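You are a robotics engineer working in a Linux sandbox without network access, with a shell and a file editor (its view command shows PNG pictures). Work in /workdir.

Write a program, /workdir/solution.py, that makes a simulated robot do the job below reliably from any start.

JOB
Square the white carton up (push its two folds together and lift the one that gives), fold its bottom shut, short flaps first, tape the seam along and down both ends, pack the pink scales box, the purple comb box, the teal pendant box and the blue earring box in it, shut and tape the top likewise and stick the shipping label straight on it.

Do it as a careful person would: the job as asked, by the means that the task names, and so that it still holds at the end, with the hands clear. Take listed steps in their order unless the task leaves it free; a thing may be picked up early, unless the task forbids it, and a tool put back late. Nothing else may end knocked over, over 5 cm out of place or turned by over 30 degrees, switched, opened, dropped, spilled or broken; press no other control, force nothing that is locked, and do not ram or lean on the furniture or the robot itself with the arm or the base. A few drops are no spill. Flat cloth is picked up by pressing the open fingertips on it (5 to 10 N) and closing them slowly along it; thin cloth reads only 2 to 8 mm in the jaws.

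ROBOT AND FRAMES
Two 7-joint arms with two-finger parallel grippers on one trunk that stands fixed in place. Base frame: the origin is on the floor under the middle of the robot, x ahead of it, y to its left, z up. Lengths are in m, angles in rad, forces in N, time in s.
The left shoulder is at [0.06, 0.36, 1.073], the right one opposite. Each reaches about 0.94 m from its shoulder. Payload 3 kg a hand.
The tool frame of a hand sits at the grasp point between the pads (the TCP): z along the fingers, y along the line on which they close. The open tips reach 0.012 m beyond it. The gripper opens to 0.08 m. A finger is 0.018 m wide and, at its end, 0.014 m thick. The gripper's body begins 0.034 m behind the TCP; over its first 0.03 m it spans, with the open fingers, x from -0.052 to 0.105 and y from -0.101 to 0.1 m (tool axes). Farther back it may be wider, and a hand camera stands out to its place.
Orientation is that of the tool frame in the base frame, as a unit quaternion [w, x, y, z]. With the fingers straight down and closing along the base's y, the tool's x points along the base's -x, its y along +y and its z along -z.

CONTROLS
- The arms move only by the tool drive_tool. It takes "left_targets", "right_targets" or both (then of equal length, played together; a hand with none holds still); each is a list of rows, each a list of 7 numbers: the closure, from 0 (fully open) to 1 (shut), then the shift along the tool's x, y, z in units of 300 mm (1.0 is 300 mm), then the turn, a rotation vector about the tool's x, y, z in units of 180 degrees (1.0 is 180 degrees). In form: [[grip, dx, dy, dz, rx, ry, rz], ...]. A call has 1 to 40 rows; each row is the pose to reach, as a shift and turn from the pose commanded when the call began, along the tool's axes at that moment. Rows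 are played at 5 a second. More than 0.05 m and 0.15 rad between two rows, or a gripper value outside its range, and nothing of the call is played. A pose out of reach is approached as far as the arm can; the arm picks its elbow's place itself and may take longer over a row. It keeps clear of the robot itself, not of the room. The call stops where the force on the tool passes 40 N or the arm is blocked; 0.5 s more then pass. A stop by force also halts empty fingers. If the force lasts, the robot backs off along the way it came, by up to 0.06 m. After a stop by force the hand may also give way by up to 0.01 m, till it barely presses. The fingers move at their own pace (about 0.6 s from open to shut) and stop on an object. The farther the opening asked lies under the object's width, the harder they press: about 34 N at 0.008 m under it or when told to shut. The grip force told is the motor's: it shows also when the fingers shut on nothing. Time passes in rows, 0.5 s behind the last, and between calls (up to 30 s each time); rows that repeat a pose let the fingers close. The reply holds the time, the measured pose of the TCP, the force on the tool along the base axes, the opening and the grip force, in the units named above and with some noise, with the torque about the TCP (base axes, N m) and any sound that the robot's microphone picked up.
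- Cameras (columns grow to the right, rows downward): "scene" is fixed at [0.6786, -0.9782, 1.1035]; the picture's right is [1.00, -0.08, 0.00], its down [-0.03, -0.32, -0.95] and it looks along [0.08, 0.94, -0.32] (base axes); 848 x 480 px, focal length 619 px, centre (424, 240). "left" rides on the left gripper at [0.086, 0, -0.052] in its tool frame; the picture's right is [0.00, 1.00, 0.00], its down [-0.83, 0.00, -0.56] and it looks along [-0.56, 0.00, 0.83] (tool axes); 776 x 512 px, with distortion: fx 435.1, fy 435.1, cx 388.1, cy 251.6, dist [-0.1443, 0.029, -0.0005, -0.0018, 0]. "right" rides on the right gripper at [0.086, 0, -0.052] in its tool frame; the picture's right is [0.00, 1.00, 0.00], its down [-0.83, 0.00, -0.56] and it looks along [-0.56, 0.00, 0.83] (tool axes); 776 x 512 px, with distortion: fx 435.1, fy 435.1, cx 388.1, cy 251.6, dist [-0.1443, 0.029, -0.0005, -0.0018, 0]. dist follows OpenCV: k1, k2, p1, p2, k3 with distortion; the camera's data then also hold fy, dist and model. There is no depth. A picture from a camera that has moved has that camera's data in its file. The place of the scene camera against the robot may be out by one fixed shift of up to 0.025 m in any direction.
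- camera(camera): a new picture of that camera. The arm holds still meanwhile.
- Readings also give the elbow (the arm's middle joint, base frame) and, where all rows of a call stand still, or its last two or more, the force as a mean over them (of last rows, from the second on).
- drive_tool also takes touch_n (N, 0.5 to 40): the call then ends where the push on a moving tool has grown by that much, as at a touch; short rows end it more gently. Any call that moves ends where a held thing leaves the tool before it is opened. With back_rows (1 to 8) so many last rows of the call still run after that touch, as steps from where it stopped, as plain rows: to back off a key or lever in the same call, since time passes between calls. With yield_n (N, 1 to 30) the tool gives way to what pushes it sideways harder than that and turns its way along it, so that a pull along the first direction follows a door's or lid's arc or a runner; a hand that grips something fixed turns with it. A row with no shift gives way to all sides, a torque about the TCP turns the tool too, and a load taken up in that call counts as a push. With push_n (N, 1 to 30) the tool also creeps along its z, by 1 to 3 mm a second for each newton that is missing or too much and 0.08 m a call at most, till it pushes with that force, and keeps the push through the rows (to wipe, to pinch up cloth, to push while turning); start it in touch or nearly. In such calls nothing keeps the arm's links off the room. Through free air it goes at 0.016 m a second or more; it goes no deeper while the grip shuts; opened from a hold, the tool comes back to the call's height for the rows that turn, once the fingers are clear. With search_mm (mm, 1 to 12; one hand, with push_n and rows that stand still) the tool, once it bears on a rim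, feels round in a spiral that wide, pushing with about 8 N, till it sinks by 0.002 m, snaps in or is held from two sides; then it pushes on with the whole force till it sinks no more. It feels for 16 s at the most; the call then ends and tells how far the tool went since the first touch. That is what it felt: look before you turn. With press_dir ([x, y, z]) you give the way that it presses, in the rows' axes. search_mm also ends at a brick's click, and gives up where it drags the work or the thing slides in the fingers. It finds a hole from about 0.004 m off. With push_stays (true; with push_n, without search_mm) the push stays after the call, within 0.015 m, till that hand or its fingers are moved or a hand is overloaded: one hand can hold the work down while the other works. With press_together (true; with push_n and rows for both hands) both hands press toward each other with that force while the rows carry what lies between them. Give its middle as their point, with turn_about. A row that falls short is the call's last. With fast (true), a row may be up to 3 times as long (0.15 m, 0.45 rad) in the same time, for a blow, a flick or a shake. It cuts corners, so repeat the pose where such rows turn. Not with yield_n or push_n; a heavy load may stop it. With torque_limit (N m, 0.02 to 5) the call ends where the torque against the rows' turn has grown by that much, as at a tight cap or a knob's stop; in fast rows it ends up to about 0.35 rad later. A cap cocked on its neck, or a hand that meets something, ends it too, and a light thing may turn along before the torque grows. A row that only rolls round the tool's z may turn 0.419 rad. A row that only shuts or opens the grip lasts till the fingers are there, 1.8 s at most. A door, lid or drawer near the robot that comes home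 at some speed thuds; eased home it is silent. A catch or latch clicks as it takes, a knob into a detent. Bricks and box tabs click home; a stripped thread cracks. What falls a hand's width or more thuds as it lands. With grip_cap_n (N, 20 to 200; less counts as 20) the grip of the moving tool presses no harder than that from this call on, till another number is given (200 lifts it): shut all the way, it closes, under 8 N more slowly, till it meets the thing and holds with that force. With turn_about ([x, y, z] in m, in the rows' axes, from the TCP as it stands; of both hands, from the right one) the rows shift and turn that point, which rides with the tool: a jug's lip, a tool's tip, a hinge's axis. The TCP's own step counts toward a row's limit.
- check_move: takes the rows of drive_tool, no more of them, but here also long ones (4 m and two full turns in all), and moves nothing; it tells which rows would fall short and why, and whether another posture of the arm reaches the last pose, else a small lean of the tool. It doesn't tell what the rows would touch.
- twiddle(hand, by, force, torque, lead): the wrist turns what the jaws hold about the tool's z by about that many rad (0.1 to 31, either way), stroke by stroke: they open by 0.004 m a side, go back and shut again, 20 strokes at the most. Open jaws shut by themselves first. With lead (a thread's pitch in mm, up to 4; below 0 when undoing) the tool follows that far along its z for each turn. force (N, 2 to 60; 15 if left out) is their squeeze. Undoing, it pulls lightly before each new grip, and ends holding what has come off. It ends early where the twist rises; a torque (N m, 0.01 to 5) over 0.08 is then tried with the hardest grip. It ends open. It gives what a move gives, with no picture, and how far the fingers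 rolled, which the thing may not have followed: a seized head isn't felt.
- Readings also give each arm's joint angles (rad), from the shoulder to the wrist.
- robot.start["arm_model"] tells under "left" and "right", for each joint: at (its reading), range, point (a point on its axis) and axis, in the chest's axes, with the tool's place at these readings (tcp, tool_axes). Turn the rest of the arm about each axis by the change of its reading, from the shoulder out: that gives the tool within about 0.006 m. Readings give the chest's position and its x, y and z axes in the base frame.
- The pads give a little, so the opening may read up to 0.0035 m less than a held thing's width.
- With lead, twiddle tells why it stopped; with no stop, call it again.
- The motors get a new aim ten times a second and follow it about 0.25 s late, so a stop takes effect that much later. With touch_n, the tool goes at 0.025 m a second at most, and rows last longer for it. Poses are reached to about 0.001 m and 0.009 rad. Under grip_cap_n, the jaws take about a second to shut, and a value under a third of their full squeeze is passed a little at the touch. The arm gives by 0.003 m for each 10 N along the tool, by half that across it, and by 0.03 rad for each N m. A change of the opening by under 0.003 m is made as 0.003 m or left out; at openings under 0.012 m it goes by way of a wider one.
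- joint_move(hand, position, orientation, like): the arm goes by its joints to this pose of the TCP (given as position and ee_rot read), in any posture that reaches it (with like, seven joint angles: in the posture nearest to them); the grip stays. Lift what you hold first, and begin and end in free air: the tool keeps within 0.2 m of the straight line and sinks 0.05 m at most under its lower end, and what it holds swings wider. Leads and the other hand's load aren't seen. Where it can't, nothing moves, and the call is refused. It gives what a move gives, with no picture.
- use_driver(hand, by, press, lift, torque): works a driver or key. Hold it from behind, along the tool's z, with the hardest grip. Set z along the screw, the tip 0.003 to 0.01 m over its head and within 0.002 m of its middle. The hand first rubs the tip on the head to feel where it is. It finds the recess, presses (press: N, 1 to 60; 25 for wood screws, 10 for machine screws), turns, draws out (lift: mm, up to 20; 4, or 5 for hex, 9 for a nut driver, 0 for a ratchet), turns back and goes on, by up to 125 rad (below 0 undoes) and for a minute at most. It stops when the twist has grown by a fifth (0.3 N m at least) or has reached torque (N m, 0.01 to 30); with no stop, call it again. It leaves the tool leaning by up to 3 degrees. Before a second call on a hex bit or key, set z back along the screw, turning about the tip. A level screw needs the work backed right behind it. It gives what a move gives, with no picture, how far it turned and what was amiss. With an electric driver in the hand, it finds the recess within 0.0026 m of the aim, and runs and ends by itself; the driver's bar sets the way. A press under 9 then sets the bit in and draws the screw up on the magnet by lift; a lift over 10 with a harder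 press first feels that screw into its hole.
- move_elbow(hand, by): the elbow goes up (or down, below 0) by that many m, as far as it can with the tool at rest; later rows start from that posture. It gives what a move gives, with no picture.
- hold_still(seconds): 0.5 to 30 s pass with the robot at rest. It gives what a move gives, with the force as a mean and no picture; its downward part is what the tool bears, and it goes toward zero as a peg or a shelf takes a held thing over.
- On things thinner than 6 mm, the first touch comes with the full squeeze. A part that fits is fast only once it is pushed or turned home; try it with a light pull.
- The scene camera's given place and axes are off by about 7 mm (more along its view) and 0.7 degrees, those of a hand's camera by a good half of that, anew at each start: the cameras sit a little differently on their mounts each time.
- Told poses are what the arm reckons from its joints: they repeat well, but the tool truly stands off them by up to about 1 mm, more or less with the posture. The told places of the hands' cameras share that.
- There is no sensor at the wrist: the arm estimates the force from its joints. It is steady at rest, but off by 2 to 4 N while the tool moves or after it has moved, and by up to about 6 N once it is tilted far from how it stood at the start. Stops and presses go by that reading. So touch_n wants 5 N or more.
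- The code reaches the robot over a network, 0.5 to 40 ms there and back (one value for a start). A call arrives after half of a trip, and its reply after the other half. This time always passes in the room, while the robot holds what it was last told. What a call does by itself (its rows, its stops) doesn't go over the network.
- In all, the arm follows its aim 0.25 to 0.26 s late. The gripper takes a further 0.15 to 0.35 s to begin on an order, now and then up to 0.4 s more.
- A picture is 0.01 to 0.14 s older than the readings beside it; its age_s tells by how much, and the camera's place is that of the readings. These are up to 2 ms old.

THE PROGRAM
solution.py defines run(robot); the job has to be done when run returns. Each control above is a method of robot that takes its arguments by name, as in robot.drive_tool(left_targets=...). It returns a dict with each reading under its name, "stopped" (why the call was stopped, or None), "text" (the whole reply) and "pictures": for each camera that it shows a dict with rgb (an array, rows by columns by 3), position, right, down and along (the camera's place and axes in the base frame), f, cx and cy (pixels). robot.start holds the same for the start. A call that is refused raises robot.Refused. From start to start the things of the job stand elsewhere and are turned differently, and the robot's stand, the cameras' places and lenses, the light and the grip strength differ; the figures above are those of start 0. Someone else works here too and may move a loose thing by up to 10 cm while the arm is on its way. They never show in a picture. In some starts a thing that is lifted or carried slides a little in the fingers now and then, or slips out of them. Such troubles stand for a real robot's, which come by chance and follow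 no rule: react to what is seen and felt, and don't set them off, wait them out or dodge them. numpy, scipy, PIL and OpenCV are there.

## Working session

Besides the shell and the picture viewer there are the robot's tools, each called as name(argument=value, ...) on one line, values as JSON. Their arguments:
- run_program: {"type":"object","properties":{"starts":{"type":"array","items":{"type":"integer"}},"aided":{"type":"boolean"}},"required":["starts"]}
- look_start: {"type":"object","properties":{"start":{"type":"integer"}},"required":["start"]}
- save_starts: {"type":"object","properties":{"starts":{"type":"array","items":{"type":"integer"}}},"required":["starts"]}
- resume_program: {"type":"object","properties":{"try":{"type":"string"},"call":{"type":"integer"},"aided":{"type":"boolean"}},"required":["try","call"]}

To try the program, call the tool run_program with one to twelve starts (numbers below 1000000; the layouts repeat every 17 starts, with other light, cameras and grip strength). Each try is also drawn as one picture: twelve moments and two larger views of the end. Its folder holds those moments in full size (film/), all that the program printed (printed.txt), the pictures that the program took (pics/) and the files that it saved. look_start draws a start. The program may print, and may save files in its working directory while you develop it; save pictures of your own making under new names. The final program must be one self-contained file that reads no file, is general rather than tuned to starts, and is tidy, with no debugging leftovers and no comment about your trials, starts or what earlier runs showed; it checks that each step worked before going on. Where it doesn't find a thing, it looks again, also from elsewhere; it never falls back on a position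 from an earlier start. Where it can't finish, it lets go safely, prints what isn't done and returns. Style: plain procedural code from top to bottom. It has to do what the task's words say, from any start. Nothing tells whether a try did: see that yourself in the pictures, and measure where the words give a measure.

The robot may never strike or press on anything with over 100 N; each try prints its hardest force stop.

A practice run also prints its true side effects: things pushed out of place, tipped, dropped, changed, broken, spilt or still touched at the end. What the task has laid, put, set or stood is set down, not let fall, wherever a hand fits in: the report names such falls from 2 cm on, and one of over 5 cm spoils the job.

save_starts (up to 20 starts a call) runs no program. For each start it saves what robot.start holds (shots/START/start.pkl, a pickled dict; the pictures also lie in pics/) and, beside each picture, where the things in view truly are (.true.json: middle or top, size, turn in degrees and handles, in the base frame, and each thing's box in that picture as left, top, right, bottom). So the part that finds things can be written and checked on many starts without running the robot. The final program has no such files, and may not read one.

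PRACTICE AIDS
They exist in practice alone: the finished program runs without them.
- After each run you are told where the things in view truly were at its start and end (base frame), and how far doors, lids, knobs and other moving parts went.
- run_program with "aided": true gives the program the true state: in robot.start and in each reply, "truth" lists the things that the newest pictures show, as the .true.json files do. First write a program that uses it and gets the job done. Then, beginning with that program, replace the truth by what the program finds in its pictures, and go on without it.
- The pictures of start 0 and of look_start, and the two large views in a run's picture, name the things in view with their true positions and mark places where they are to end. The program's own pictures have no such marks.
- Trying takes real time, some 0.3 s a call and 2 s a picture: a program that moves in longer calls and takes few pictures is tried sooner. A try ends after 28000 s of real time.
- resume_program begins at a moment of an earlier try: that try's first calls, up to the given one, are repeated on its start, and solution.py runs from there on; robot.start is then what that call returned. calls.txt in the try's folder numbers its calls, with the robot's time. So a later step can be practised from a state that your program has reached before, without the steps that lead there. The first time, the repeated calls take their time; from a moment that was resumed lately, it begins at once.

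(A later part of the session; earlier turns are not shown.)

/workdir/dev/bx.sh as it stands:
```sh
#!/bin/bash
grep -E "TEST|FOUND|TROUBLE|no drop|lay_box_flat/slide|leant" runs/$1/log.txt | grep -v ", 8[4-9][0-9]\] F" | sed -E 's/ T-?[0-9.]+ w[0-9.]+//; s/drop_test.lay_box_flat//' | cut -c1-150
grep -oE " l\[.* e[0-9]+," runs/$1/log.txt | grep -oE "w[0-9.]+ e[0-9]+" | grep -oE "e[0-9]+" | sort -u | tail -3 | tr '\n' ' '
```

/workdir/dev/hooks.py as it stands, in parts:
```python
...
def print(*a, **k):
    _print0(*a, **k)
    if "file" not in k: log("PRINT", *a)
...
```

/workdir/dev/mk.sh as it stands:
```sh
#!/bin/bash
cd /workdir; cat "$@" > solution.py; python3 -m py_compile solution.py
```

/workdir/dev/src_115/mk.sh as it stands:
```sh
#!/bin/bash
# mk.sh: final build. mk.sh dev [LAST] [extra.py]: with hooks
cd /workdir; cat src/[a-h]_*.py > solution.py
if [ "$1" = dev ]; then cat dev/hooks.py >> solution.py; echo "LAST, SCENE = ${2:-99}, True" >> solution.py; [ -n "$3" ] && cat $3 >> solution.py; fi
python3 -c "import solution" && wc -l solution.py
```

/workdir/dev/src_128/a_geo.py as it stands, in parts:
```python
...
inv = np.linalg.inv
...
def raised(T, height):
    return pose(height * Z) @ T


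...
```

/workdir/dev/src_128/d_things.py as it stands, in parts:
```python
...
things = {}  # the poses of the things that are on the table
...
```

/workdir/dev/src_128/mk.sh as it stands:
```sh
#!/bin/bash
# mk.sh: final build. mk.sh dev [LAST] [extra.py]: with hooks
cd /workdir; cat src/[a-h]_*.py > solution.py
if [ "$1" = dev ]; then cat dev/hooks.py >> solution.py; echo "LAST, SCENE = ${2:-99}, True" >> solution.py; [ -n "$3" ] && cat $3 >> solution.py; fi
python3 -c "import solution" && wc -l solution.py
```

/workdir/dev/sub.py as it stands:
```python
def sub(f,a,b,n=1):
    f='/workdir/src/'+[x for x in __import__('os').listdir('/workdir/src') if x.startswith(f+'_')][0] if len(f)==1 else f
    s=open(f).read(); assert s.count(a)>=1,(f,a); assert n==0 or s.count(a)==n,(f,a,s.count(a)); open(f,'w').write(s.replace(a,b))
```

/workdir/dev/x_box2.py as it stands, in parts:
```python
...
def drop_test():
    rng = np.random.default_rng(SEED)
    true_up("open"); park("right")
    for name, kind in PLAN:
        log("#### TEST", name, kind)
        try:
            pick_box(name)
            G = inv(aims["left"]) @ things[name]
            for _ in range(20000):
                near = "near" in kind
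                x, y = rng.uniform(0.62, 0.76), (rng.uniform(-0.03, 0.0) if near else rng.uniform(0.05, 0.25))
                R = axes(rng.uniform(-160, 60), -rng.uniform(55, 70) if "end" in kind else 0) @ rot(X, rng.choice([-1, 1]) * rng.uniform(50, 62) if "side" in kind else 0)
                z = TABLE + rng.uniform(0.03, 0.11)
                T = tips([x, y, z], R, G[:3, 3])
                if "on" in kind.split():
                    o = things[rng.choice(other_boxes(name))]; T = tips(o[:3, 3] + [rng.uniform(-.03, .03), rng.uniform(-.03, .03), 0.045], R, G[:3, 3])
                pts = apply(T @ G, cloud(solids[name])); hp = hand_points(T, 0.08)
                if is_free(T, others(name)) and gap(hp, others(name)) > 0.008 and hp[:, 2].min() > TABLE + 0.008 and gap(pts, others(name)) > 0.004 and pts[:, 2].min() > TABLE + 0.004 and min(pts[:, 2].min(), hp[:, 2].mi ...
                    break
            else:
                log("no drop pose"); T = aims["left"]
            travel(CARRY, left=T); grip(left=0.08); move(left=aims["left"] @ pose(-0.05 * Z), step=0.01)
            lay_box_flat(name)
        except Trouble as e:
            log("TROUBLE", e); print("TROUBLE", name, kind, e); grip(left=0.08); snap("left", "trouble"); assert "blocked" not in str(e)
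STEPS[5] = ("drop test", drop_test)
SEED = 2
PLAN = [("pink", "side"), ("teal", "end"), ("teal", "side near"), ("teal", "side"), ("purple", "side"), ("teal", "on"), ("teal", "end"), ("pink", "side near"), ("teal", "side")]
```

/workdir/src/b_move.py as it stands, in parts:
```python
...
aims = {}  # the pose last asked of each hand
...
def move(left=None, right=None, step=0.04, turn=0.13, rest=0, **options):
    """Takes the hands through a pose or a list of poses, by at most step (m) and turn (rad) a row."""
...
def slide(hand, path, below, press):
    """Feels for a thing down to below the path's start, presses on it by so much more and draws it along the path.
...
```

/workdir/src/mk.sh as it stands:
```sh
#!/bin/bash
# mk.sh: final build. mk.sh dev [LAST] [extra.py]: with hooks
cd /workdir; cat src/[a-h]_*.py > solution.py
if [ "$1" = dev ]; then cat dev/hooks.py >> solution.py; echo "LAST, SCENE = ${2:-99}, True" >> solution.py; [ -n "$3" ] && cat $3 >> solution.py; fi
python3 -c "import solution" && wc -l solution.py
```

resume_program(try="102_start69", call=207, aided=true)

```text
start 69: the program crashed; ended at 1205 s after 310 calls; force stops 2, the hardest at 40 N; side effects: parcel scales was dropped, not set down; pink scales box was let fall 5 cm into its place; teal pendant box was let fall 2 cm into its place; picture: runs/130_start69/film.png
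truly, at the start (base frame, m): white carton middle [0.72, -0.195, 0.742], turned -86.0 degrees; pink scales box middle [0.758, 0.228, 0.756], turned -58.0 degrees; white carton inside top [0.676, -0.198, 0.828], turned -86.0 degrees; purple comb box middle [0.76, 0.058, 0.752], turned -134.0 degrees; teal pendant box middle [0.657, 0.129, 0.754], turned 80.0 degrees; blue earring box middle [0.901, 0.206, 0.755], turned -23.0 degrees; shipping label middle [0.899, 0.033, 0.815], turned -85.0 degrees; white carton back bottom flap middle [0.638, -0.371, 0.752], turned to 0.0 degrees (shut 90.0, open 0.0); white carton front bottom flap middle [0.627, -0.201, 0.742], turned to 0.0 degrees (shut 90.0, open 0.0); white carton right bottom flap middle [0.645, -0.406, 0.745], turned to -0.0 degrees (shut 90.0, open 0.0); white carton left bottom flap middle [0.628, -0.166, 0.749], turned to 0.0 degrees (shut 90.0, open 0.0); white carton back wall middle [0.732, -0.364, 0.752], turned to 178.0 degrees (shut 90.0, open 0.0); white carton right wall middle [0.734, -0.4, 0.745], turned to 2.0 degrees (shut 90.0, open 0.0); white carton left wall middle [0.718, -0.16, 0.749], turned to 2.0 degrees (shut 90.0, open 0.0); white carton back top flap middle [0.826, -0.358, 0.752], turned to 0.0 degrees (shut 90.0, open 0.0); white carton right top flap middle [0.824, -0.393, 0.745], turned to -0.0 degrees (shut 90.0, open 0.0)
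truly, at the end (base frame, m): white carton middle [0.65, -0.059, 0.792], turned -2.0 degrees; pink scales box middle [0.752, -0.029, 0.756], turned 1.0 degrees; purple comb box middle [0.76, 0.102, 0.752], turned -81.0 degrees; teal pendant box middle [0.605, 0.1, 0.754], turned -90.0 degrees; shipping label middle [0.899, 0.033, 0.815], turned -85.0 degrees; white carton front top flap middle [0.65, -0.06, 0.886], turned to 0.8 degrees (shut 90.0, open 0.0); white carton front bottom flap middle [0.648, -0.102, 0.742], turned to 90.2 degrees (shut 90.0, open 0.0); white carton left bottom flap middle [0.566, -0.145, 0.746], turned to 90.5 degrees (shut 90.0, open 0.0); white carton left wall middle [0.523, -0.142, 0.792], turned to 91.9 degrees (shut 90.0, open 0.0); white carton left top flap middle [0.523, -0.142, 0.882], turned to 0.1 degrees (shut 90.0, open 0.0); white carton back bottom flap middle [0.64, -0.189, 0.742], turned to 90.2 degrees (shut 90.0, open 0.0); white carton right wall middle [0.766, -0.149, 0.792], turned to 91.9 degrees (shut 90.0, open 0.0); white carton back top flap middle [0.639, -0.232, 0.886], turned to 0.5 degrees (shut 90.0, open 0.0); white carton right top flap middle [0.766, -0.149, 0.882], turned to 0.0 degrees (shut 90.0, open 0.0); label feeder middle [0.925, 0.036, 0.777], turned -85.0 degrees; white carton back wall middle [0.639, -0.232, 0.792], turned to 88.1 degrees (shut 90.0, open 0.0)
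truly, parts that move: white carton back bottom flap turns from 90 (shut) to 0 (open) degrees: 0 at the start, 0 to 90.2 on the way, 90.2 at the end; white carton front bottom flap turns from 90 (shut) to 0 (open) degrees: 0 at the start, 0 to 90.2 on the way, 90.2 at the end; white carton right bottom flap turns from 90 (shut) to 0 (open) degrees: -0 at the start, -0 to 90 on the way, 90 at the end; white carton left bottom flap turns from 90 (shut) to 0 (open) degrees: 0 at the start, 0 to 90.6 on the way, 90.5 at the end; white carton back wall turns from 90 (shut) to 0 (open) degrees: 178 at the start, 88.1 to 178 on the way, 88.1 at the end; white carton right wall turns from 90 (shut) to 0 (open) degrees: 2 at the start, 2 to 91.9 on the way, 91.9 at the end; white carton left wall turns from 90 (shut) to 0 (open) degrees: 2 at the start, 2 to 91.9 on the way, 91.9 at the end; white carton back top flap turns from 90 (shut) to 0 (open) degrees: 0 at the start, 0 to 0.5 on the way, 0.5 at the end
TROUBLE teal side near the arm stopped: stopped in row 8 (left hand): the force on the tool passed its limit at 40 N (the readings are from after the stop); the commanded pose is now the measured one
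TROUBLE teal end the arm stopped: stopped in row 8 (left hand): the force on the tool passed its limit at 40 N (the readings are from after the stop); the commanded pose is now the measured one
TROUBLE teal side the arm stopped: stopped in row 2 (left hand): the arm was blocked; the commanded pose is now the measured one
Traceback (most recent call last):
  File "solution.py", line 1670, in drop_test
    travel(CARRY, left=T); grip(left=0.08); move(left=aims["left"] @ pose(-0.05 * Z), step=0.01)
    ~~~~~~^^^^^^^^^^^^^^^
  File "solution.py", line 225, in travel
    move(**{hand: [overhead(hand, aims[hand], height), overhead(hand, goal, height), goal]
    ~~~~^^^^^^^^^^^^^^^^^^^^^^^^^^^^^^^^^^^^^^^^^^^^^^^^^^^^^^^^^^^^^^^^^^^^^^^^^^^^^^^^^^
  File "solution.py", line 163, in move
    return drive({hand: path + path[-1:] * rest for hand, path in paths.items()}, **options)
  File "solution.py", line 149, in drive
    raise Trouble(f"the arm stopped: {stop or 'a pose is out of reach'}")
<run_path>.Trouble: the arm stopped: stopped in row 2 (left hand): the arm was blocked; the commanded pose is now the measured one

During handling of the above exception, another exception occurred:

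Traceback (most recent call last):
  File "solution.py", line 1631, in run
    step()
    ~~~~^^
  File "solution.py", line 1673, in drop_test
    log("TROUBLE", e); print("TROUBLE", name, kind, e); grip(left=0.08); snap("left", "trouble"); assert "blocked" not in str(e)
                                                                                                         ^^^^^^^^^^^^^^^^^^^^^^^
AssertionError
```

```bash
cd /workdir && src/mk.sh; sed -i -E 's/ stops so far: [0-9]+, the hardest at [0-9]+ N//' runs/130_start69/log.txt; dev/bx.sh 130_start69 | head -70; echo; grep -B7 -A3 "limit at 40 N (the readings are from after the stop); the commanded pose is now the measured one" runs/130_start69/log.txt | grep -v "^PRINT\|^TROUBLE\|pic v" | cut -c1-170
```

```text
1543 solution.py
#### TEST pink side
FOUND pink box [0.662 0.056 0.774] tilt 22 xz -0.37 ([0.664, 0.056, 0.772], -104.0, 19)
252 t549 lay_box_flat/slide:236 l[666, 90, 818] F[0, 1, -1] e24,124 TOUCH
253 t551 lay_box_flat/slide:239 l[641, 64, 812] F[0, 0, -2] e24,125
FOUND pink box [0.657 0.047 0.774] tilt 22 xz -0.37 ([0.66, 0.047, 0.77], -100.0, 17)
265 t583 lay_box_flat/slide:236 l[670, 82, 814] F[0, 0, -1] e22,127 TOUCH
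266 t585 lay_box_flat/slide:239 l[696, 62, 809] F[0, 0, -2] e20,125
FOUND pink box [0.66  0.045 0.756] tilt 0 xz 0.00 ([0.662, 0.046, 0.756], -99.0, 0)
#### TEST teal end
FOUND teal box [0.617 0.111 0.775] tilt 45 xz -0.71 ([0.62, 0.109, 0.772], 132.0, 37)
297 t661 lay_box_flat/slide:236 l[628, 101, 813] F[0, -1, -2] e22,127 TOUCH
298 t663 lay_box_flat/slide:239 l[638, 134, 808] F[0, 0, -2] e23,127
FOUND teal box [0.613 0.121 0.754] tilt 0 xz 0.00 ([0.615, 0.121, 0.754], 139.0, 0)
#### TEST teal side near
FOUND teal box [ 0.645 -0.014  0.782] tilt 0 xz 0.00 ([0.647, -0.01, 0.784], 81.0, 26)
328 t743 lay_box_flat/slide:236 l[649, -14, 816] F[2, 0, 0] e20,125 TOUCH
329 t747 lay_box_flat/slide:239 l[680, 45, 814] F[3, 0, -2] e22,125
FOUND teal box [ 0.651 -0.014  0.782] tilt 0 xz 0.00 ([0.652, -0.012, 0.785], 84.0, 15)
342 t777 lay_box_flat/slide:236 l[653, -14, 815] F[0, -1, 0] e20,125 TOUCH
343 t779 lay_box_flat/slide:239 l[665, 9, 815] F[-3, 5, 7] e21,125 stopped in row 8 (left hand): the force on the tool passed its limit at 40 N (the r
TROUBLE the arm stopped: stopped in row 8 (left hand): the force on the tool passed its limit at 40 N (the readings are from after the stop); the comm
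PRINT TROUBLE teal side near the arm stopped: stopped in row 8 (left hand): the force on the tool passed its limit at 40 N (the readings are from afte
#### TEST teal side
FOUND teal box [0.716 0.111 0.754] tilt 0 xz 0.00 ([0.718, 0.111, 0.754], 112.0, 0)
#### TEST purple side
FOUND purple box [0.656 0.102 0.752] tilt 0 xz 0.00 ([0.658, 0.102, 0.752], -80.0, 0)
#### TEST teal on
no drop pose
FOUND teal box [0.756 0.309 0.754] tilt 0 xz 0.00 ([0.759, 0.309, 0.754], 112.0, 0)
#### TEST teal end
FOUND teal box [0.608 0.101 0.762] tilt 22 xz 0.00 ([0.609, 0.101, 0.768], -96.0, 26)
474 t1112 lay_box_flat/slide:236 l[628, 100, 804] F[0, 0, -1] e21,127 stopped in row 8 (left hand): the force on the tool passed its limit at 40 N (th
TROUBLE the arm stopped: stopped in row 8 (left hand): the force on the tool passed its limit at 40 N (the readings are from after the stop); the comm
PRINT TROUBLE teal end the arm stopped: stopped in row 8 (left hand): the force on the tool passed its limit at 40 N (the readings are from after the 
#### TEST pink side near
FOUND pink box [ 0.75  -0.03   0.756] tilt 0 xz 0.00 ([0.752, -0.029, 0.756], 1.0, 0)
#### TEST teal side
515 t1203 drop_test/travel:225 l[605, 108, 779] F[0, 0, -2] e45,119 the left forearm leant on something, up to 24 N stopped in row 2 (left hand): the 
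TROUBLE the arm stopped: stopped in row 2 (left hand): the arm was blocked; the commanded pose is now the measured one
PRINT TROUBLE teal side the arm stopped: stopped in row 2 (left hand): the arm was blocked; the commanded pose is now the measured one
e45 e5 e6 
340 t770 tuck_elbow/change_posture:189 l[700, 120, 1080] F[0, 0, -4] T-0.12 w0.0 e23,132 r[580, -480, 1080] F[1, 0, 0] T0.07 w69.9 e-37,139
341 t775 lay_box_flat/travel:225 l[653, -12, 825] F[2, 1, -1] T0.02 w0.0 e20,125
     = C[.646 -.054 .792] y0.0 t90 Bb=90 fb=90 lw=92
342 t777 lay_box_flat/slide:236 l[653, -14, 815] F[0, -1, 0] T-0.14 w0.0 e20,125 TOUCH
     = C[.646 -.055 .792] y0.0 t90 Bb=90 fb=90 lw=92; teal[.652 -.013 .784] y85.0 t19
343 t779 lay_box_flat/slide:239 l[665, 9, 815] F[-3, 5, 7] T-0.16 w0.0 e21,125 stopped in row 8 (left hand): the force on the tool passed its limit at 40 N (the readings 
     = pink[.667 .044 .756] y-99.0 t0; teal[.658 -.009 .786] y85.0 t0
344 t781 drop_test/grip:173 l[666, 8, 814] F[1, 0, -2] T0.00 w79.7 e21,125
     = pink[.671 .042 .756] y-99.0 t0; teal[.664 -.013 .786] y80.0 t3
--
471 t1098 find_fallen/travel:225 l[700, 119, 980] F[0, 1, -2] T0.08 w0.0 e18,128
     = C[.647 -.056 .792] y0.0 t90 Bb=90 fb=90 lw=92
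FOUND teal box [0.608 0.101 0.762] tilt 22 xz 0.00 ([0.609, 0.101, 0.768], -96.0, 26)
473 t1110 lay_box_flat/travel:225 l[626, 101, 814] F[-1, 0, -2] T-0.20 w0.0 e21,128
474 t1112 lay_box_flat/slide:236 l[628, 100, 804] F[0, 0, -1] T-0.09 w0.0 e21,127 stopped in row 8 (left hand): the force on the tool passed its limit at 40 N (the readin
     = purple[.661 .102 .752] y-80.0 t0; teal[.602 .101 .765] y-93.0 t30
475 t1113 drop_test/grip:173 l[628, 100, 804] F[0, 0, -1] T-0.10 w79.7 e21,127
#### TEST pink side near
```

```bash
cd /workdir && PYTHONPATH=dev python3 - <<'EOF'
from sub import sub
sub('b','''    if not move(**{hand: raised(path[0], -below)}, step=0.002, touch_n=5):
        return False
    rise = aims[hand][2, 3] - press - path[0][2, 3]
    return not move(**{hand: [raised(T, rise) for T in path]}, step=0.005, turn=0.06, rest=1, touch_n=25)
''','''    try:
        if move(**{hand: raised(path[0], -below)}, step=0.002, touch_n=5):
            rise = aims[hand][2, 3] - press - path[0][2, 3]
            return not move(**{hand: [raised(T, rise) for T in path]}, step=0.005, turn=0.06, rest=1, touch_n=25)
    except Trouble as trouble:
        print(f"A slide with the {hand} hand ended early, because {trouble}.")
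    return False
''')
sub('e','''    try:
        if slide("left", path, 0.006, 0.0025):
            things[name] = path[-1] @ inv(path[0]) @ things[name]
    except Trouble as trouble:
        print(f"The {name} box did not slide all the way, because {trouble}.")
''','''    if slide("left", path, 0.006, 0.0025):
        things[name] = path[-1] @ inv(path[0]) @ things[name]
''')
EOF
sed -i 's/^PLAN = .*/PLAN = [("teal", "side"), ("teal", "end"), ("teal", "side"), ("teal", "side near"), ("teal", "end"), ("teal", "side"), ("teal", "side"), ("teal", "end")]/; s/^SEED = 2/SEED = 5/; s/rng.uniform(50, 62)/rng.uniform(56, 66)/; s/(y < 0.16 or T\[1, 2\] > -0.2)/T[1, 2] > -0.2/' dev/x_box2.py && src/mk.sh dev 6 dev/x_box2.py
```

```text
1676 solution.py
```

resume_program(try="102_start69", call=207, aided=true)

```text
start 69: the program ran to its end; ended at 1159 s after 292 calls; force stops 0; side effects: parcel pendant was dropped, not set down; teal pendant box was let fall 8 cm into its place; picture: runs/131_start69/film.png
truly, at the start (base frame, m): white carton middle [0.72, -0.195, 0.742], turned -86.0 degrees; pink scales box middle [0.758, 0.228, 0.756], turned -58.0 degrees; white carton inside top [0.676, -0.198, 0.828], turned -86.0 degrees; purple comb box middle [0.76, 0.058, 0.752], turned -134.0 degrees; teal pendant box middle [0.657, 0.129, 0.754], turned 80.0 degrees; blue earring box middle [0.901, 0.206, 0.755], turned -23.0 degrees; shipping label middle [0.899, 0.033, 0.815], turned -85.0 degrees; white carton back bottom flap middle [0.638, -0.371, 0.752], turned to 0.0 degrees (shut 90.0, open 0.0); white carton front bottom flap middle [0.627, -0.201, 0.742], turned to 0.0 degrees (shut 90.0, open 0.0); white carton right bottom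 flap middle [0.645, -0.406, 0.745], turned to -0.0 degrees (shut 90.0, open 0.0); white carton left bottom flap middle [0.628, -0.166, 0.749], turned to 0.0 degrees (shut 90.0, open 0.0); white carton back wall middle [0.732, -0.364, 0.752], turned to 178.0 degrees (shut 90.0, open 0.0); white carton right wall middle [0.734, -0.4, 0.745], turned to 2.0 degrees (shut 90.0, open 0.0); white carton left wall middle [0.718, -0.16, 0.749], turned to 2.0 degrees (shut 90.0, open 0.0); white carton back top flap middle [0.826, -0.358, 0.752], turned to 0.0 degrees (shut 90.0, open 0.0); white carton right top flap middle [0.824, -0.393, 0.745], turned to -0.0 degrees (shut 90.0, open 0.0)
truly, at the end (base frame, m): white carton middle [0.646, -0.052, 0.792], turned 1.0 degrees; pink scales box middle [0.785, 0.244, 0.756], turned -76.0 degrees; purple comb box middle [0.76, 0.057, 0.752], turned -135.0 degrees; teal pendant box middle [0.722, 0.237, 0.754], turned -166.0 degrees; blue earring box middle [0.901, 0.206, 0.755], turned -23.0 degrees; shipping label middle [0.899, 0.033, 0.815], turned -85.0 degrees; white carton front top flap middle [0.646, -0.052, 0.886], turned to 0.8 degrees (shut 90.0, open 0.0); white carton right top flap middle [0.766, -0.138, 0.882], turned to 0.0 degrees (shut 90.0, open 0.0); label feeder middle [0.925, 0.036, 0.777], turned -85.0 degrees; white carton back top flap middle [0.642, -0.225, 0.886], turned to 0.5 degrees (shut 90.0, open 0.0); white carton front bottom flap middle [0.646, -0.095, 0.742], turned to 90.2 degrees (shut 90.0, open 0.0); white carton right wall middle [0.766, -0.138, 0.792], turned to 91.9 degrees (shut 90.0, open 0.0); white carton left top flap middle [0.522, -0.14, 0.882], turned to 0.1 degrees (shut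 90.0, open 0.0); white carton left wall middle [0.522, -0.14, 0.792], turned to 91.9 degrees (shut 90.0, open 0.0); white carton left bottom flap middle [0.565, -0.141, 0.746], turned to 90.6 degrees (shut 90.0, open 0.0); white carton back wall middle [0.642, -0.225, 0.792], turned to 88.1 degrees (shut 90.0, open 0.0)
truly, parts that move: white carton back bottom flap turns from 90 (shut) to 0 (open) degrees: 0 at the start, 0 to 90.2 on the way, 90.2 at the end; white carton front bottom flap turns from 90 (shut) to 0 (open) degrees: 0 at the start, 0 to 90.2 on the way, 90.2 at the end; white carton right bottom flap turns from 90 (shut) to 0 (open) degrees: -0 at the start, -0 to -0 on the way, -0 at the end; white carton left bottom flap turns from 90 (shut) to 0 (open) degrees: 0 at the start, 0 to 90.6 on the way, 90.6 at the end; white carton back wall turns from 90 (shut) to 0 (open) degrees: 178 at the start, 88.1 to 178 on the way, 88.1 at the end; white carton right wall turns from 90 (shut) to 0 (open) degrees: 2 at the start, 2 to 91.9 on the way, 91.9 at the end; white carton left wall turns from 90 (shut) to 0 (open) degrees: 2 at the start, 2 to 91.9 on the way, 91.9 at the end; white carton back top flap turns from 90 (shut) to 0 (open) degrees: 0 at the start, 0 to 0.5 on the way, 0.5 at the end
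TROUBLE teal side near the arm stopped: a pose is out of reach
```

```bash
cd /workdir && src/mk.sh; dev/bx.sh 131_start69 | head -50; echo; grep -B4 "^TROUBLE" runs/131_start69/log.txt | cut -c1-170
```

```text
1543 solution.py
#### TEST teal side
FOUND teal box [0.679 0.176 0.754] tilt 0 xz 0.00 ([0.681, 0.177, 0.754], 100.0, 0)
#### TEST teal end
FOUND teal box [0.679 0.247 0.766] tilt 22 xz -0.37 ([0.68, 0.246, 0.77], -169.0, 31)
279 t615 lay_box_flat/slide:237 l[698, 250, 806] F[-1, -1, -2] e25,119 TOUCH
280 t617 lay_box_flat/slide:239 l[663, 244, 801] F[1, 1, 0] e24,122
FOUND teal box [0.693 0.252 0.766] tilt 22 xz -0.37 ([0.695, 0.251, 0.77], -169.0, 30)
289 t647 lay_box_flat/slide:237 l[712, 256, 809] F[-1, 0, -3] e27,118 TOUCH
290 t650 lay_box_flat/slide:239 l[677, 248, 804] F[-1, 1, -1] e26,121
FOUND teal box [0.697 0.251 0.766] tilt 22 xz -0.37 ([0.699, 0.251, 0.769], -168.0, 29)
299 t680 lay_box_flat/slide:237 l[715, 256, 808] F[0, 0, -2] e28,118 TOUCH
300 t682 lay_box_flat/slide:239 l[682, 248, 802] F[0, -1, -1] e27,121
FOUND teal box [0.704 0.253 0.766] tilt 22 xz -0.37 ([0.705, 0.252, 0.769], -167.0, 28)
310 t712 lay_box_flat/slide:237 l[722, 257, 810] F[0, -1, -2] e29,118 TOUCH
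311 t715 lay_box_flat/slide:239 l[688, 250, 804] F[1, 1, -2] e29,121
FOUND teal box [0.706 0.254 0.766] tilt 22 xz -0.37 ([0.708, 0.253, 0.769], -166.0, 27)
324 t750 lay_box_flat/slide:237 l[725, 259, 787] F[0, -2, 0] e31,116
FOUND teal box [0.706 0.254 0.754] tilt 0 xz 0.00 ([0.708, 0.254, 0.754], -165.0, 0)
#### TEST teal side
FOUND teal box [0.658 0.127 0.754] tilt 0 xz 0.00 ([0.66, 0.127, 0.754], 98.0, 0)
#### TEST teal side near
TROUBLE the arm stopped: a pose is out of reach
PRINT TROUBLE teal side near the arm stopped: a pose is out of reach
#### TEST teal end
FOUND teal box [0.676 0.192 0.754] tilt 0 xz 0.00 ([0.678, 0.191, 0.754], 167.0, 0)
#### TEST teal side
FOUND teal box [0.78  0.136 0.766] tilt 22 xz -0.37 ([0.78, 0.136, 0.769], 88.0, 28)
422 t979 lay_box_flat/slide:237 l[781, 109, 811] F[1, 1, -3] e19,115 TOUCH
423 t981 lay_box_flat/slide:239 l[779, 146, 805] F[0, 0, 0] e20,116
FOUND teal box [0.78  0.139 0.766] tilt 22 xz -0.37 ([0.782, 0.139, 0.768], 91.0, 26)
433 t1008 lay_box_flat/slide:237 l[782, 113, 808] F[0, 0, 0] e20,116 TOUCH
434 t1010 lay_box_flat/slide:239 l[780, 148, 802] F[0, 0, -1] e21,116
FOUND teal box [0.778 0.151 0.766] tilt 22 xz -0.37 ([0.781, 0.151, 0.765], 94.0, 21)
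444 t1037 lay_box_flat/slide:237 l[780, 126, 803] F[1, 2, -1] e21,116 TOUCH
445 t1040 lay_box_flat/slide:239 l[776, 160, 798] F[1, 1, 0] e22,117
FOUND teal box [0.778 0.15  0.754] tilt 0 xz 0.00 ([0.781, 0.15, 0.754], 93.0, 0)
#### TEST teal side
FOUND teal box [0.657 0.067 0.754] tilt 0 xz 0.00 ([0.659, 0.066, 0.754], 103.0, 0)
#### TEST teal end
FOUND teal box [0.719 0.236 0.754] tilt 0 xz 0.00 ([0.722, 0.237, 0.754], -166.0, 0)
e7 e8 e9 
     = teal[.65 -.001 .828] y79.0 t59
365 t844 drop_test/grip:173 l[650, 6, 829] F[0, 1, -1] T-0.30 w80.0 e7,116
     = teal[.666 -.004 .754] y74.0 t0
366 t844 drop_test:1670 l[638, 8, 836] F[-1, 1, -1] T-0.36 w80.0 e6,115 left hand out of reach, approached as far as the arm can: row 2 (row 2: joint 6 at its end (1 is a
TROUBLE the arm stopped: a pose is out of reach
```

```bash
cd /workdir && src/mk.sh && awk 'length>120' solution.py; mkdir -p dev/src_132 && cp src/*.py dev/src_132/ && cp solution.py dev/fallback_132.py; python3 - <<'EOF'
import ast,re,builtins
s=open('/workdir/solution.py').read(); t=ast.parse(s)
top=[n.name for n in t.body if isinstance(n,(ast.FunctionDef,ast.ClassDef))]+[x.id for n in t.body if isinstance(n,ast.Assign) for y in n.targets for x in ast.walk(y) if isinstance(x,ast.Name)]
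print('unused:',[n for n in set(top) if len(re.findall(r'\b'+n+r'\b',s))<2])
print('dups:',[n.name for n in t.body if isinstance(n,ast.FunctionDef) and top.count(n.name)>1])
for f in t.body:
    if isinstance(f,ast.FunctionDef):
        st={x.id for x in ast.walk(f) if isinstance(x,ast.Name) and isinstance(x.ctx,ast.Store)}|{a.arg for x in ast.walk(f) if isinstance(x,ast.arguments) for a in x.args}
        if st&{'shoulder','slide','forearm_gap'}: print('shadow',f.name)
EOF
```

```text
1543 solution.py
unused: ['run']
dups: []
```

run_program(starts=[97,98,99,100,101])

```text
start 97: the program ran to its end; ended at 1283 s after 591 calls; force stops 0; side effects: none; picture: runs/132_start97/film.png
truly, at the start (base frame, m): white carton middle [0.69, -0.183, 0.742], turned -94.0 degrees; pink scales box middle [0.607, 0.03, 0.756], turned -99.0 degrees; white carton inside top [0.646, -0.179, 0.828], turned -94.0 degrees; purple comb box middle [0.71, 0.062, 0.752], turned -99.0 degrees; teal pendant box middle [0.794, 0.214, 0.754], turned -6.0 degrees; blue earring box middle [0.64, 0.205, 0.755], turned -99.0 degrees; shipping label middle [0.852, 0.05, 0.815], turned -98.0 degrees; white carton back bottom flap middle [0.584, -0.345, 0.752], turned to 0.0 degrees (shut 90.0, open 0.0); white carton front bottom flap middle [0.597, -0.176, 0.742], turned to 0.0 degrees (shut 90.0, open 0.0); white carton left bottom flap middle [0.603, -0.141, 0.749], turned to 0.0 degrees (shut 90.0, open 0.0); white carton right bottom flap middle [0.585, -0.38, 0.745], turned to -0.0 degrees (shut 90.0, open 0.0); white carton back wall middle [0.677, -0.352, 0.752], turned to 178.0 degrees (shut 90.0, open 0.0); white carton left wall middle [0.693,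 -0.148, 0.749], turned to 2.0 degrees (shut 90.0, open 0.0); white carton right wall middle [0.675, -0.387, 0.745], turned to 2.0 degrees (shut 90.0, open 0.0); white carton back top flap middle [0.771, -0.359, 0.752], turned to 0.0 degrees (shut 90.0, open 0.0); white carton front top flap middle [0.784, -0.19, 0.742], turned to 0.0 degrees (shut 90.0, open 0.0)
truly, at the end (base frame, m): white carton middle [0.643, -0.052, 0.792], turned 2.0 degrees; shipping label middle [0.647, -0.097, 0.845], turned -88.0 degrees; white carton back top flap middle [0.642, -0.182, 0.843], turned to 90.0 degrees (shut 90.0, open 0.0); white carton back wall middle [0.643, -0.226, 0.792], turned to 88.2 degrees (shut 90.0, open 0.0); white carton front top flap middle [0.644, -0.095, 0.843], turned to 90.3 degrees (shut 90.0, open 0.0); teal tape gun middle [0.81, -0.565, 0.769], turned -5.0 degrees; white carton left top flap middle [0.564, -0.143, 0.838], turned to 91.9 degrees (shut 90.0, open 0.0); white carton right top flap middle [0.722, -0.135, 0.837], turned to 92.5 degrees (shut 90.0, open 0.0); white carton left wall middle [0.521, -0.143, 0.792], turned to 91.8 degrees (shut 90.0, open 0.0)
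truly, parts that move: white carton back bottom flap turns from 90 (shut) to 0 (open) degrees: 0 at the start, 0 to 90 on the way, 90 at the end; white carton front bottom flap turns from 90 (shut) to 0 (open) degrees: 0 at the start, 0 to 90.3 on the way, 90 at the end; white carton left bottom flap turns from 90 (shut) to 0 (open) degrees: 0 at the start, 0 to 157.1 on the way, 89.7 at the end; white carton right bottom flap turns from 90 (shut) to 0 (open) degrees: -0 at the start, -0 to 155.1 on the way, 89.7 at the end; white carton back wall turns from 90 (shut) to 0 (open) degrees: 178 at the start, 45 to 178 on the way, 88.2 at the end; white carton left wall turns from 90 (shut) to 0 (open) degrees: 2 at the start, 2 to 135 on the way, 91.8 at the end; white carton right wall turns from 90 (shut) to 0 (open) degrees: 2 at the start, 2 to 135 on the way, 91.8 at the end; white carton back top flap turns from 90 (shut) to 0 (open) degrees: 0 at the start, 0 to 90.2 on the way, 90 at the end
The carton is packed, taped and labelled.

start 98: the program ran to its end; ended at 1066 s after 484 calls; force stops 0; side effects: none; picture: runs/132_start98/film.png
truly, at the start (base frame, m): white carton middle [0.725, -0.165, 0.742], turned -90.0 degrees; pink scales box middle [0.59, 0.014, 0.756], turned 118.0 degrees; white carton inside top [0.68, -0.165, 0.828], turned -90.0 degrees; purple comb box middle [0.746, 0.038, 0.752], turned 99.0 degrees; teal pendant box middle [0.628, 0.268, 0.754], turned -136.0 degrees; blue earring box middle [0.609, 0.157, 0.755], turned -46.0 degrees; shipping label middle [0.83, 0.07, 0.815], turned -90.0 degrees; white carton front bottom flap middle [0.631, -0.165, 0.742], turned to 0.0 degrees (shut 90.0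, open 0.0); white carton left bottom flap middle [0.635, -0.13, 0.749], turned to 0.0 degrees (shut 90.0, open 0.0); white carton back bottom flap middle [0.631, -0.335, 0.752], turned to 0.0 degrees (shut 90.0, open 0.0); white carton right bottom flap middle [0.635, -0.37, 0.745], turned to -0.0 degrees (shut 90.0, open 0.0); white carton left wall middle [0.725, -0.13, 0.749], turned to 2.0 degrees (shut 90.0, open 0.0); white carton back wall middle [0.725, -0.335, 0.752], turned to 178.0 degrees (shut 90.0, open 0.0); white carton right wall middle [0.725, -0.37, 0.745], turned to 2.0 degrees (shut 90.0, open 0.0); white carton left top flap middle [0.815, -0.13, 0.749], turned to 0.0 degrees (shut 90.0, open 0.0); white carton front top flap middle [0.819, -0.165, 0.742], turned to 0.0 degrees (shut 90.0, open 0.0)
truly, at the end (base frame, m): white carton middle [0.64, -0.051, 0.792], turned 2.0 degrees; shipping label middle [0.645, -0.094, 0.845], turned -88.0 degrees; teal tape gun middle [0.735, -0.575, 0.769], turned 3.0 degrees; white carton back top flap middle [0.639, -0.182, 0.843], turned to 90.2 degrees (shut 90.0, open 0.0); white carton back wall middle [0.64, -0.225, 0.792], turned to 88.0 degrees (shut 90.0, open 0.0); white carton front top flap middle [0.642, -0.095, 0.843], turned to 90.3 degrees (shut 90.0, open 0.0); white carton left top flap middle [0.562, -0.143, 0.837], turned to 92.3 degrees (shut 90.0, open 0.0); label feeder middle [0.856, 0.07, 0.777], turned -90.0 degrees; white carton right top flap middle [0.719, -0.134, 0.837], turned to 92.4 degrees (shut 90.0, open 0.0); white carton left wall middle [0.518, -0.143, 0.792], turned to 92.0 degrees (shut 90.0, open 0.0)
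truly, parts that move: white carton front bottom flap turns from 90 (shut) to 0 (open) degrees: 0 at the start, 0 to 90.1 on the way, 90 at the end; white carton left bottom flap turns from 90 (shut) to 0 (open) degrees: 0 at the start, 0 to 158.5 on the way, 89.7 at the end; white carton back bottom flap turns from 90 (shut) to 0 (open) degrees: 0 at the start, 0 to 90 on the way, 90 at the end; white carton right bottom flap turns from 90 (shut) to 0 (open) degrees: -0 at the start, -0 to 155.9 on the way, 89.7 at the end; white carton left wall turns from 90 (shut) to 0 (open) degrees: 2 at the start, 2 to 135 on the way, 92 at the end; white carton back wall turns from 90 (shut) to 0 (open) degrees: 178 at the start, 45 to 178 on the way, 88 at the end; white carton right wall turns from 90 (shut) to 0 (open) degrees: 2 at the start, 2 to 135 on the way, 92 at the end; white carton left top flap turns from 90 (shut) to 0 (open) degrees: 0 at the start, 0 to 159 on the way, 92.3 at the end
The carton is packed, taped and labelled.

start 99: the program ran to its end; ended at 1001 s after 475 calls; force stops 0; side effects: none; picture: runs/132_start99/film.png
truly, at the start (base frame, m): white carton middle [0.725, -0.165, 0.742], turned -90.0 degrees; pink scales box middle [0.593, 0.165, 0.756], turned -169.0 degrees; white carton inside top [0.68, -0.165, 0.828], turned -90.0 degrees; purple comb box middle [0.666, 0.041, 0.752], turned 9.0 degrees; teal pendant box middle [0.797, 0.194, 0.754], turned 30.0 degrees; blue earring box middle [0.71, 0.233, 0.755], turned 7.0 degrees; shipping label middle [0.83, 0.07, 0.815], turned -90.0 degrees; white carton left bottom flap middle [0.635, -0.13, 0.749], turned to 0.0 degrees (shut 90.0, open 0.0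); white carton front bottom flap middle [0.631, -0.165, 0.742], turned to 0.0 degrees (shut 90.0, open 0.0); white carton back bottom flap middle [0.631, -0.335, 0.752], turned to 0.0 degrees (shut 90.0, open 0.0); white carton left wall middle [0.725, -0.13, 0.749], turned to 2.0 degrees (shut 90.0, open 0.0); white carton right bottom flap middle [0.635, -0.37, 0.745], turned to -0.0 degrees (shut 90.0, open 0.0); label feeder middle [0.856, 0.07, 0.777], turned -90.0 degrees; white carton back wall middle [0.725, -0.335, 0.752], turned to 178.0 degrees (shut 90.0, open 0.0); white carton right wall middle [0.725, -0.371, 0.745], turned to 2.0 degrees (shut 90.0, open 0.0); white carton left top flap middle [0.815, -0.13, 0.749], turned to 0.0 degrees (shut 90.0, open 0.0)
truly, at the end (base frame, m): white carton middle [0.646, -0.048, 0.792], turned 1.0 degrees; shipping label middle [0.645, -0.09, 0.846], turned -89.0 degrees; teal tape gun middle [0.742, -0.575, 0.769], turned 3.0 degrees; white carton back top flap middle [0.643, -0.178, 0.845], turned to 90.3 degrees (shut 90.0, open 0.0); white carton back wall middle [0.644, -0.222, 0.796], turned to 88.1 degrees (shut 90.0, open 0.0); white carton front top flap middle [0.647, -0.091, 0.844], turned to 90.4 degrees (shut 90.0, open 0.0); white carton left top flap middle [0.566, -0.137, 0.839], turned to 92.5 degrees (shut 90.0, open 0.0); label feeder middle [0.856, 0.07, 0.777], turned -90.0 degrees; white carton right top flap middle [0.724, -0.131, 0.837], turned to 94.4 degrees (shut 90.0, open 0.0); white carton left wall middle [0.523, -0.138, 0.794], turned to 91.9 degrees (shut 90.0, open 0.0)
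truly, parts that move: white carton left bottom flap turns from 90 (shut) to 0 (open) degrees: 0 at the start, 0 to 159.8 on the way, 89.7 at the end; white carton front bottom flap turns from 90 (shut) to 0 (open) degrees: 0 at the start, 0 to 88.9 on the way, 88.9 at the end; white carton back bottom flap turns from 90 (shut) to 0 (open) degrees: 0 at the start, 0 to 90 on the way, 88.9 at the end; white carton left wall turns from 90 (shut) to 0 (open) degrees: 2 at the start, 2 to 135 on the way, 91.9 at the end; white carton right bottom flap turns from 90 (shut) to 0 (open) degrees: -0 at the start, -0 to 153.8 on the way, 89.7 at the end; white carton back wall turns from 90 (shut) to 0 (open) degrees: 178 at the start, 45 to 178 on the way, 88.1 at the end; white carton right wall turns from 90 (shut) to 0 (open) degrees: 2 at the start, 2 to 135 on the way, 91.9 at the end; white carton left top flap turns from 90 (shut) to 0 (open) degrees: 0 at the start, 0 to 159 on the way, 92.5 at the end
The carton is packed, taped and labelled.

start 100: the program ran to its end; ended at 1067 s after 493 calls; force stops 0; side effects: none; picture: runs/132_start100/film.png
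truly, at the start (base frame, m): white carton middle [0.741, -0.165, 0.742], turned -83.0 degrees; pink scales box middle [0.603, 0.039, 0.756], turned -85.0 degrees; white carton inside top [0.697, -0.171, 0.828], turned -83.0 degrees; purple comb box middle [0.676, 0.067, 0.752], turned -91.0 degrees; teal pendant box middle [0.603, 0.249, 0.754], turned 89.0 degrees; blue earring box middle [0.698, 0.208, 0.755], turned 18.0 degrees; shipping label middle [0.845, 0.082, 0.815], turned -101.0 degrees; white carton back bottom flap middle [0.669, -0.346, 0.752], turned to 0.0 degrees (shut 90.0, open 0.0); white carton front bottom flap middle [0.648, -0.177, 0.742], turned to 0.0 degrees (shut 90.0, open 0.0); white carton left bottom flap middle [0.648, -0.142, 0.749], turned to 0.0 degrees (shut 90.0, open 0.0); white carton right bottom flap middle [0.678, -0.38, 0.745], turned to -0.0 degrees (shut 90.0, open 0.0); white carton back wall middle [0.762, -0.334, 0.752], turned to 178.0 degrees (shut 90.0, open 0.0); white carton left wall middle [0.737, -0.131, 0.749], turned to 2.0 degrees (shut 90.0, open 0.0); white carton right wall middle [0.767, -0.369, 0.745], turned to 2.0 degrees (shut 90.0, open 0.0); white carton back top flap middle [0.856, -0.322, 0.752], turned to 0.0 degrees (shut 90.0, open 0.0); white carton front top flap middle [0.834, -0.154, 0.742], turned to 0.0 degrees (shut 90.0, open 0.0)
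truly, at the end (base frame, m): white carton middle [0.642, -0.053, 0.794], turned 0.0 degrees; shipping label middle [0.648, -0.097, 0.846], turned -90.0 degrees; white carton back top flap middle [0.636, -0.183, 0.843], turned to 90.1 degrees (shut 90.0, open 0.0); white carton back wall middle [0.636, -0.226, 0.792], turned to 88.0 degrees (shut 90.0, open 0.0); white carton front top flap middle [0.642, -0.096, 0.844], turned to 90.3 degrees (shut 90.0, open 0.0); teal tape gun middle [0.807, -0.517, 0.769], turned 8.0 degrees; white carton left top flap middle [0.56, -0.141, 0.838], turned to 91.9 degrees (shut 90.0, open 0.0); white carton right top flap middle [0.718, -0.138, 0.836], turned to 95.1 degrees (shut 90.0, open 0.0); label feeder middle [0.871, 0.078, 0.777], turned -101.0 degrees; white carton left wall middle [0.517, -0.14, 0.793], turned to 92.0 degrees (shut 90.0, open 0.0)
truly, parts that move: white carton back bottom flap turns from 90 (shut) to 0 (open) degrees: 0 at the start, 0 to 89.6 on the way, 89.6 at the end; white carton front bottom flap turns from 90 (shut) to 0 (open) degrees: 0 at the start, 0 to 89.6 on the way, 89.6 at the end; white carton left bottom flap turns from 90 (shut) to 0 (open) degrees: 0 at the start, 0 to 157.5 on the way, 89.7 at the end; white carton right bottom flap turns from 90 (shut) to 0 (open) degrees: -0 at the start, -0 to 152.9 on the way, 89.7 at the end; white carton back wall turns from 90 (shut) to 0 (open) degrees: 178 at the start, 45 to 178 on the way, 88 at the end; white carton left wall turns from 90 (shut) to 0 (open) degrees: 2 at the start, 2 to 135 on the way, 92 at the end; white carton right wall turns from 90 (shut) to 0 (open) degrees: 2 at the start, 2 to 135 on the way, 92 at the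 end; white carton back top flap turns from 90 (shut) to 0 (open) degrees: 0 at the start, 0 to 90.3 on the way, 90.1 at the end
The carton is packed, taped and labelled.

start 101: the program ran to its end; ended at 470 s after 209 calls; force stops 0; side effects: none; picture: runs/132_start101/film.png
truly, at the start (base frame, m): white carton middle [0.707, -0.13, 0.742], turned -75.0 degrees; pink scales box middle [0.647, 0.139, 0.756], turned -4.0 degrees; white carton inside top [0.664, -0.142, 0.828], turned -75.0 degrees; purple comb box middle [0.774, 0.142, 0.752], turned 174.0 degrees; teal pendant box middle [0.651, 0.248, 0.754], turned 67.0 degrees; blue earring box middle [0.745, 0.227, 0.755], turned -98.0 degrees; shipping label middle [0.907, 0.106, 0.815], turned -121.0 degrees; white carton left bottom flap middle [0.611, -0.12, 0.749], turned to 0.0 degrees (shut 90.0, open 0.0); white carton front bottom flap middle [0.617, -0.155, 0.742], turned to 0.0 degrees (shut 90.0, open 0.0); white carton back bottom flap middle [0.662, -0.319, 0.752], turned to 0.0 degrees (shut 90.0, open 0.0); white carton left wall middle [0.698, -0.096, 0.749], turned to 2.0 degrees (shut 90.0, open 0.0); white carton right bottom flap middle [0.675, -0.352, 0.745], turned to -0.0 degrees (shut 90.0, open 0.0); white carton back wall middle [0.752, -0.294, 0.752], turned to 178.0 degrees (shut 90.0, open 0.0); white carton left top flap middle [0.784, -0.072, 0.749], turned to 0.0 degrees (shut 90.0, open 0.0); white carton right wall middle [0.762, -0.328, 0.745], turned to 2.0 degrees (shut 90.0, open 0.0); white carton front top flap middle [0.797, -0.105, 0.742], turned to 0.0 degrees (shut 90.0, open 0.0)
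truly, at the end (base frame, m): white carton middle [0.641, -0.05, 0.876], turned -178.0 degrees; pink scales box middle [0.647, 0.139, 0.756], turned -4.0 degrees; white carton inside top [0.644, -0.137, 0.921], turned -178.0 degrees; purple comb box middle [0.774, 0.142, 0.752], turned 174.0 degrees; teal pendant box middle [0.651, 0.248, 0.754], turned 67.0 degrees; blue earring box middle [0.745, 0.227, 0.755], turned -98.0 degrees; shipping label middle [0.907, 0.106, 0.815], turned -121.0 degrees; white carton back bottom flap middle [0.644, -0.19, 0.953], turned to 52.4 degrees (shut 90.0, open 0.0); white carton back wall middle [0.645, -0.224, 0.876], turned to 91.0 degrees (shut 90.0, open 0.0); white carton front bottom flap middle [0.642, -0.085, 0.953], turned to 52.7 degrees (shut 90.0, open 0.0); white carton right bottom flap middle [0.565, -0.141, 0.922], turned to 91.0 degrees (shut 90.0, open 0.0); white carton back top flap middle [0.645, -0.224, 0.783], turned to 0.7 degrees (shut 90.0, open 0.0); white carton right wall middle [0.521, -0.142, 0.876], turned to 89.0 degrees (shut 90.0, open 0.0); white carton left bottom flap middle [0.722, -0.134, 0.922], turned to 91.2 degrees (shut 90.0, open 0.0); white carton left wall middle [0.765, -0.133, 0.876], turned to 89.0 degrees (shut 90.0, open 0.0)
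truly, parts that move: white carton left bottom flap turns from 90 (shut) to 0 (open) degrees: 0 at the start, 0 to 157.2 on the way, 91.2 at the end; white carton front bottom flap turns from 90 (shut) to 0 (open) degrees: 0 at the start, -0.1 to 89.5 on the way, 52.7 at the end; white carton back bottom flap turns from 90 (shut) to 0 (open) degrees: 0 at the start, 0 to 90.1 on the way, 52.4 at the end; white carton left wall turns from 90 (shut) to 0 (open) degrees: 2 at the start, 2 to 135 on the way, 89 at the end; white carton right bottom flap turns from 90 (shut) to 0 (open) degrees: -0 at the start, -0 to 156.9 on the way, 91 at the end; white carton back wall turns from 90 (shut) to 0 (open) degrees: 178 at the start, 45 to 178 on the way, 91 at the end; white carton left top flap turns from 90 (shut) to 0 (open) degrees: 0 at the start, 0 to 0.4 on the way, 0.4 at the end; white carton right wall turns from 90 (shut) to 0 (open) degrees: 2 at the start, 2 to 135 on the way, 89 at the end
Laying the gun down, because a held thing slipped out of the fingers.
The tape gun is not free yet, because the tape gun is not to be seen.
The tape gun is not free yet, because the tape gun is not to be seen.
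The tape gun is not free yet, because the hand cannot get at the tape gun.
The tape gun is not free yet, because the hand cannot get at the tape gun.
The tape gun is not free yet, because the hand cannot get at the tape gun.
The tape gun is not free yet, because the hand cannot get at the tape gun.
The tape gun is not free yet, because the hand cannot get at the tape gun.
The tape gun is not free yet, because the tape gun is not to be seen.
The tape gun is left where it fell.
Stopped because the tape gun has fallen where the hand cannot take it. Not done: tape the bottom, turn the carton over, pack the boxes, fold the top shut, tape the top, stick the label on.
```

```bash
cd /workdir; ls runs/132_start101/pics/*.png | sed 's/.*\///' | tr '\n' ' '; sed -n 85,125p runs/132_start101/calls.txt | awk '{printf "%s:%s:%s ", $1,$2,substr($4,1,3)}'
```

```text
000_left.png 000_right.png 000_scene.png 002_left.png 003_right.png 005_left.png 006_right.png 019_left.png 020_right.png 028_left.png 029_right.png 063_left.png 064_right.png 080_left.png 081_right.png 102_left.png 103_right.png 119_left.png 120_right.png 130_right.png 132_right.png 134_right.png 137_right.png 142_right.png 145_right.png 155_right.png 157_right.png 159_right.png 164_right.png 166_right.png 168_right.png 173_right.png 175_right.png 177_right.png 182_right.png 184_right.png 186_right.png 191_right.png 193_right.png 195_right.png 200_right.png 202_right.png 204_right.png 209_right.png 211_right.png 213_right.png 217_right.png 220_right.png 222_right.png 229_left.png 230_right.png 232_left.png 238_right.png 85:190.8:dri 86:191.9:dri 87:193.0:dri 88:198.9:dri 89:199.9:dri 90:201.8:dri 91:202.9:dri 92:204.8:dri 93:205.7:dri 94:205.8:cam 95:205.8:cam 96:207.6:dri 97:214.1:dri 98:217.7:dri 99:219.4:dri 100:220.5:dri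 101:226.6:dri 102:227.6:dri 103:227.6:cam 104:230.0:dri 105:230.0:cam 106:232.2:dri 107:232.2:cam 108:236.1:dri 109:237.9:dri 110:237.9:cam 111:239.1:dri 112:247.6:dri 113:249.8:dri 114:249.8:cam 115:254.3:dri 116:254.3:cam 117:256.6:dri 118:257.3:dri 119:258.4:dri 120:262.2:dri 121:263.1:dri 122:268.8:dri 123:270.0:dri 124:271.7:dri 125:271.7:cam 
```

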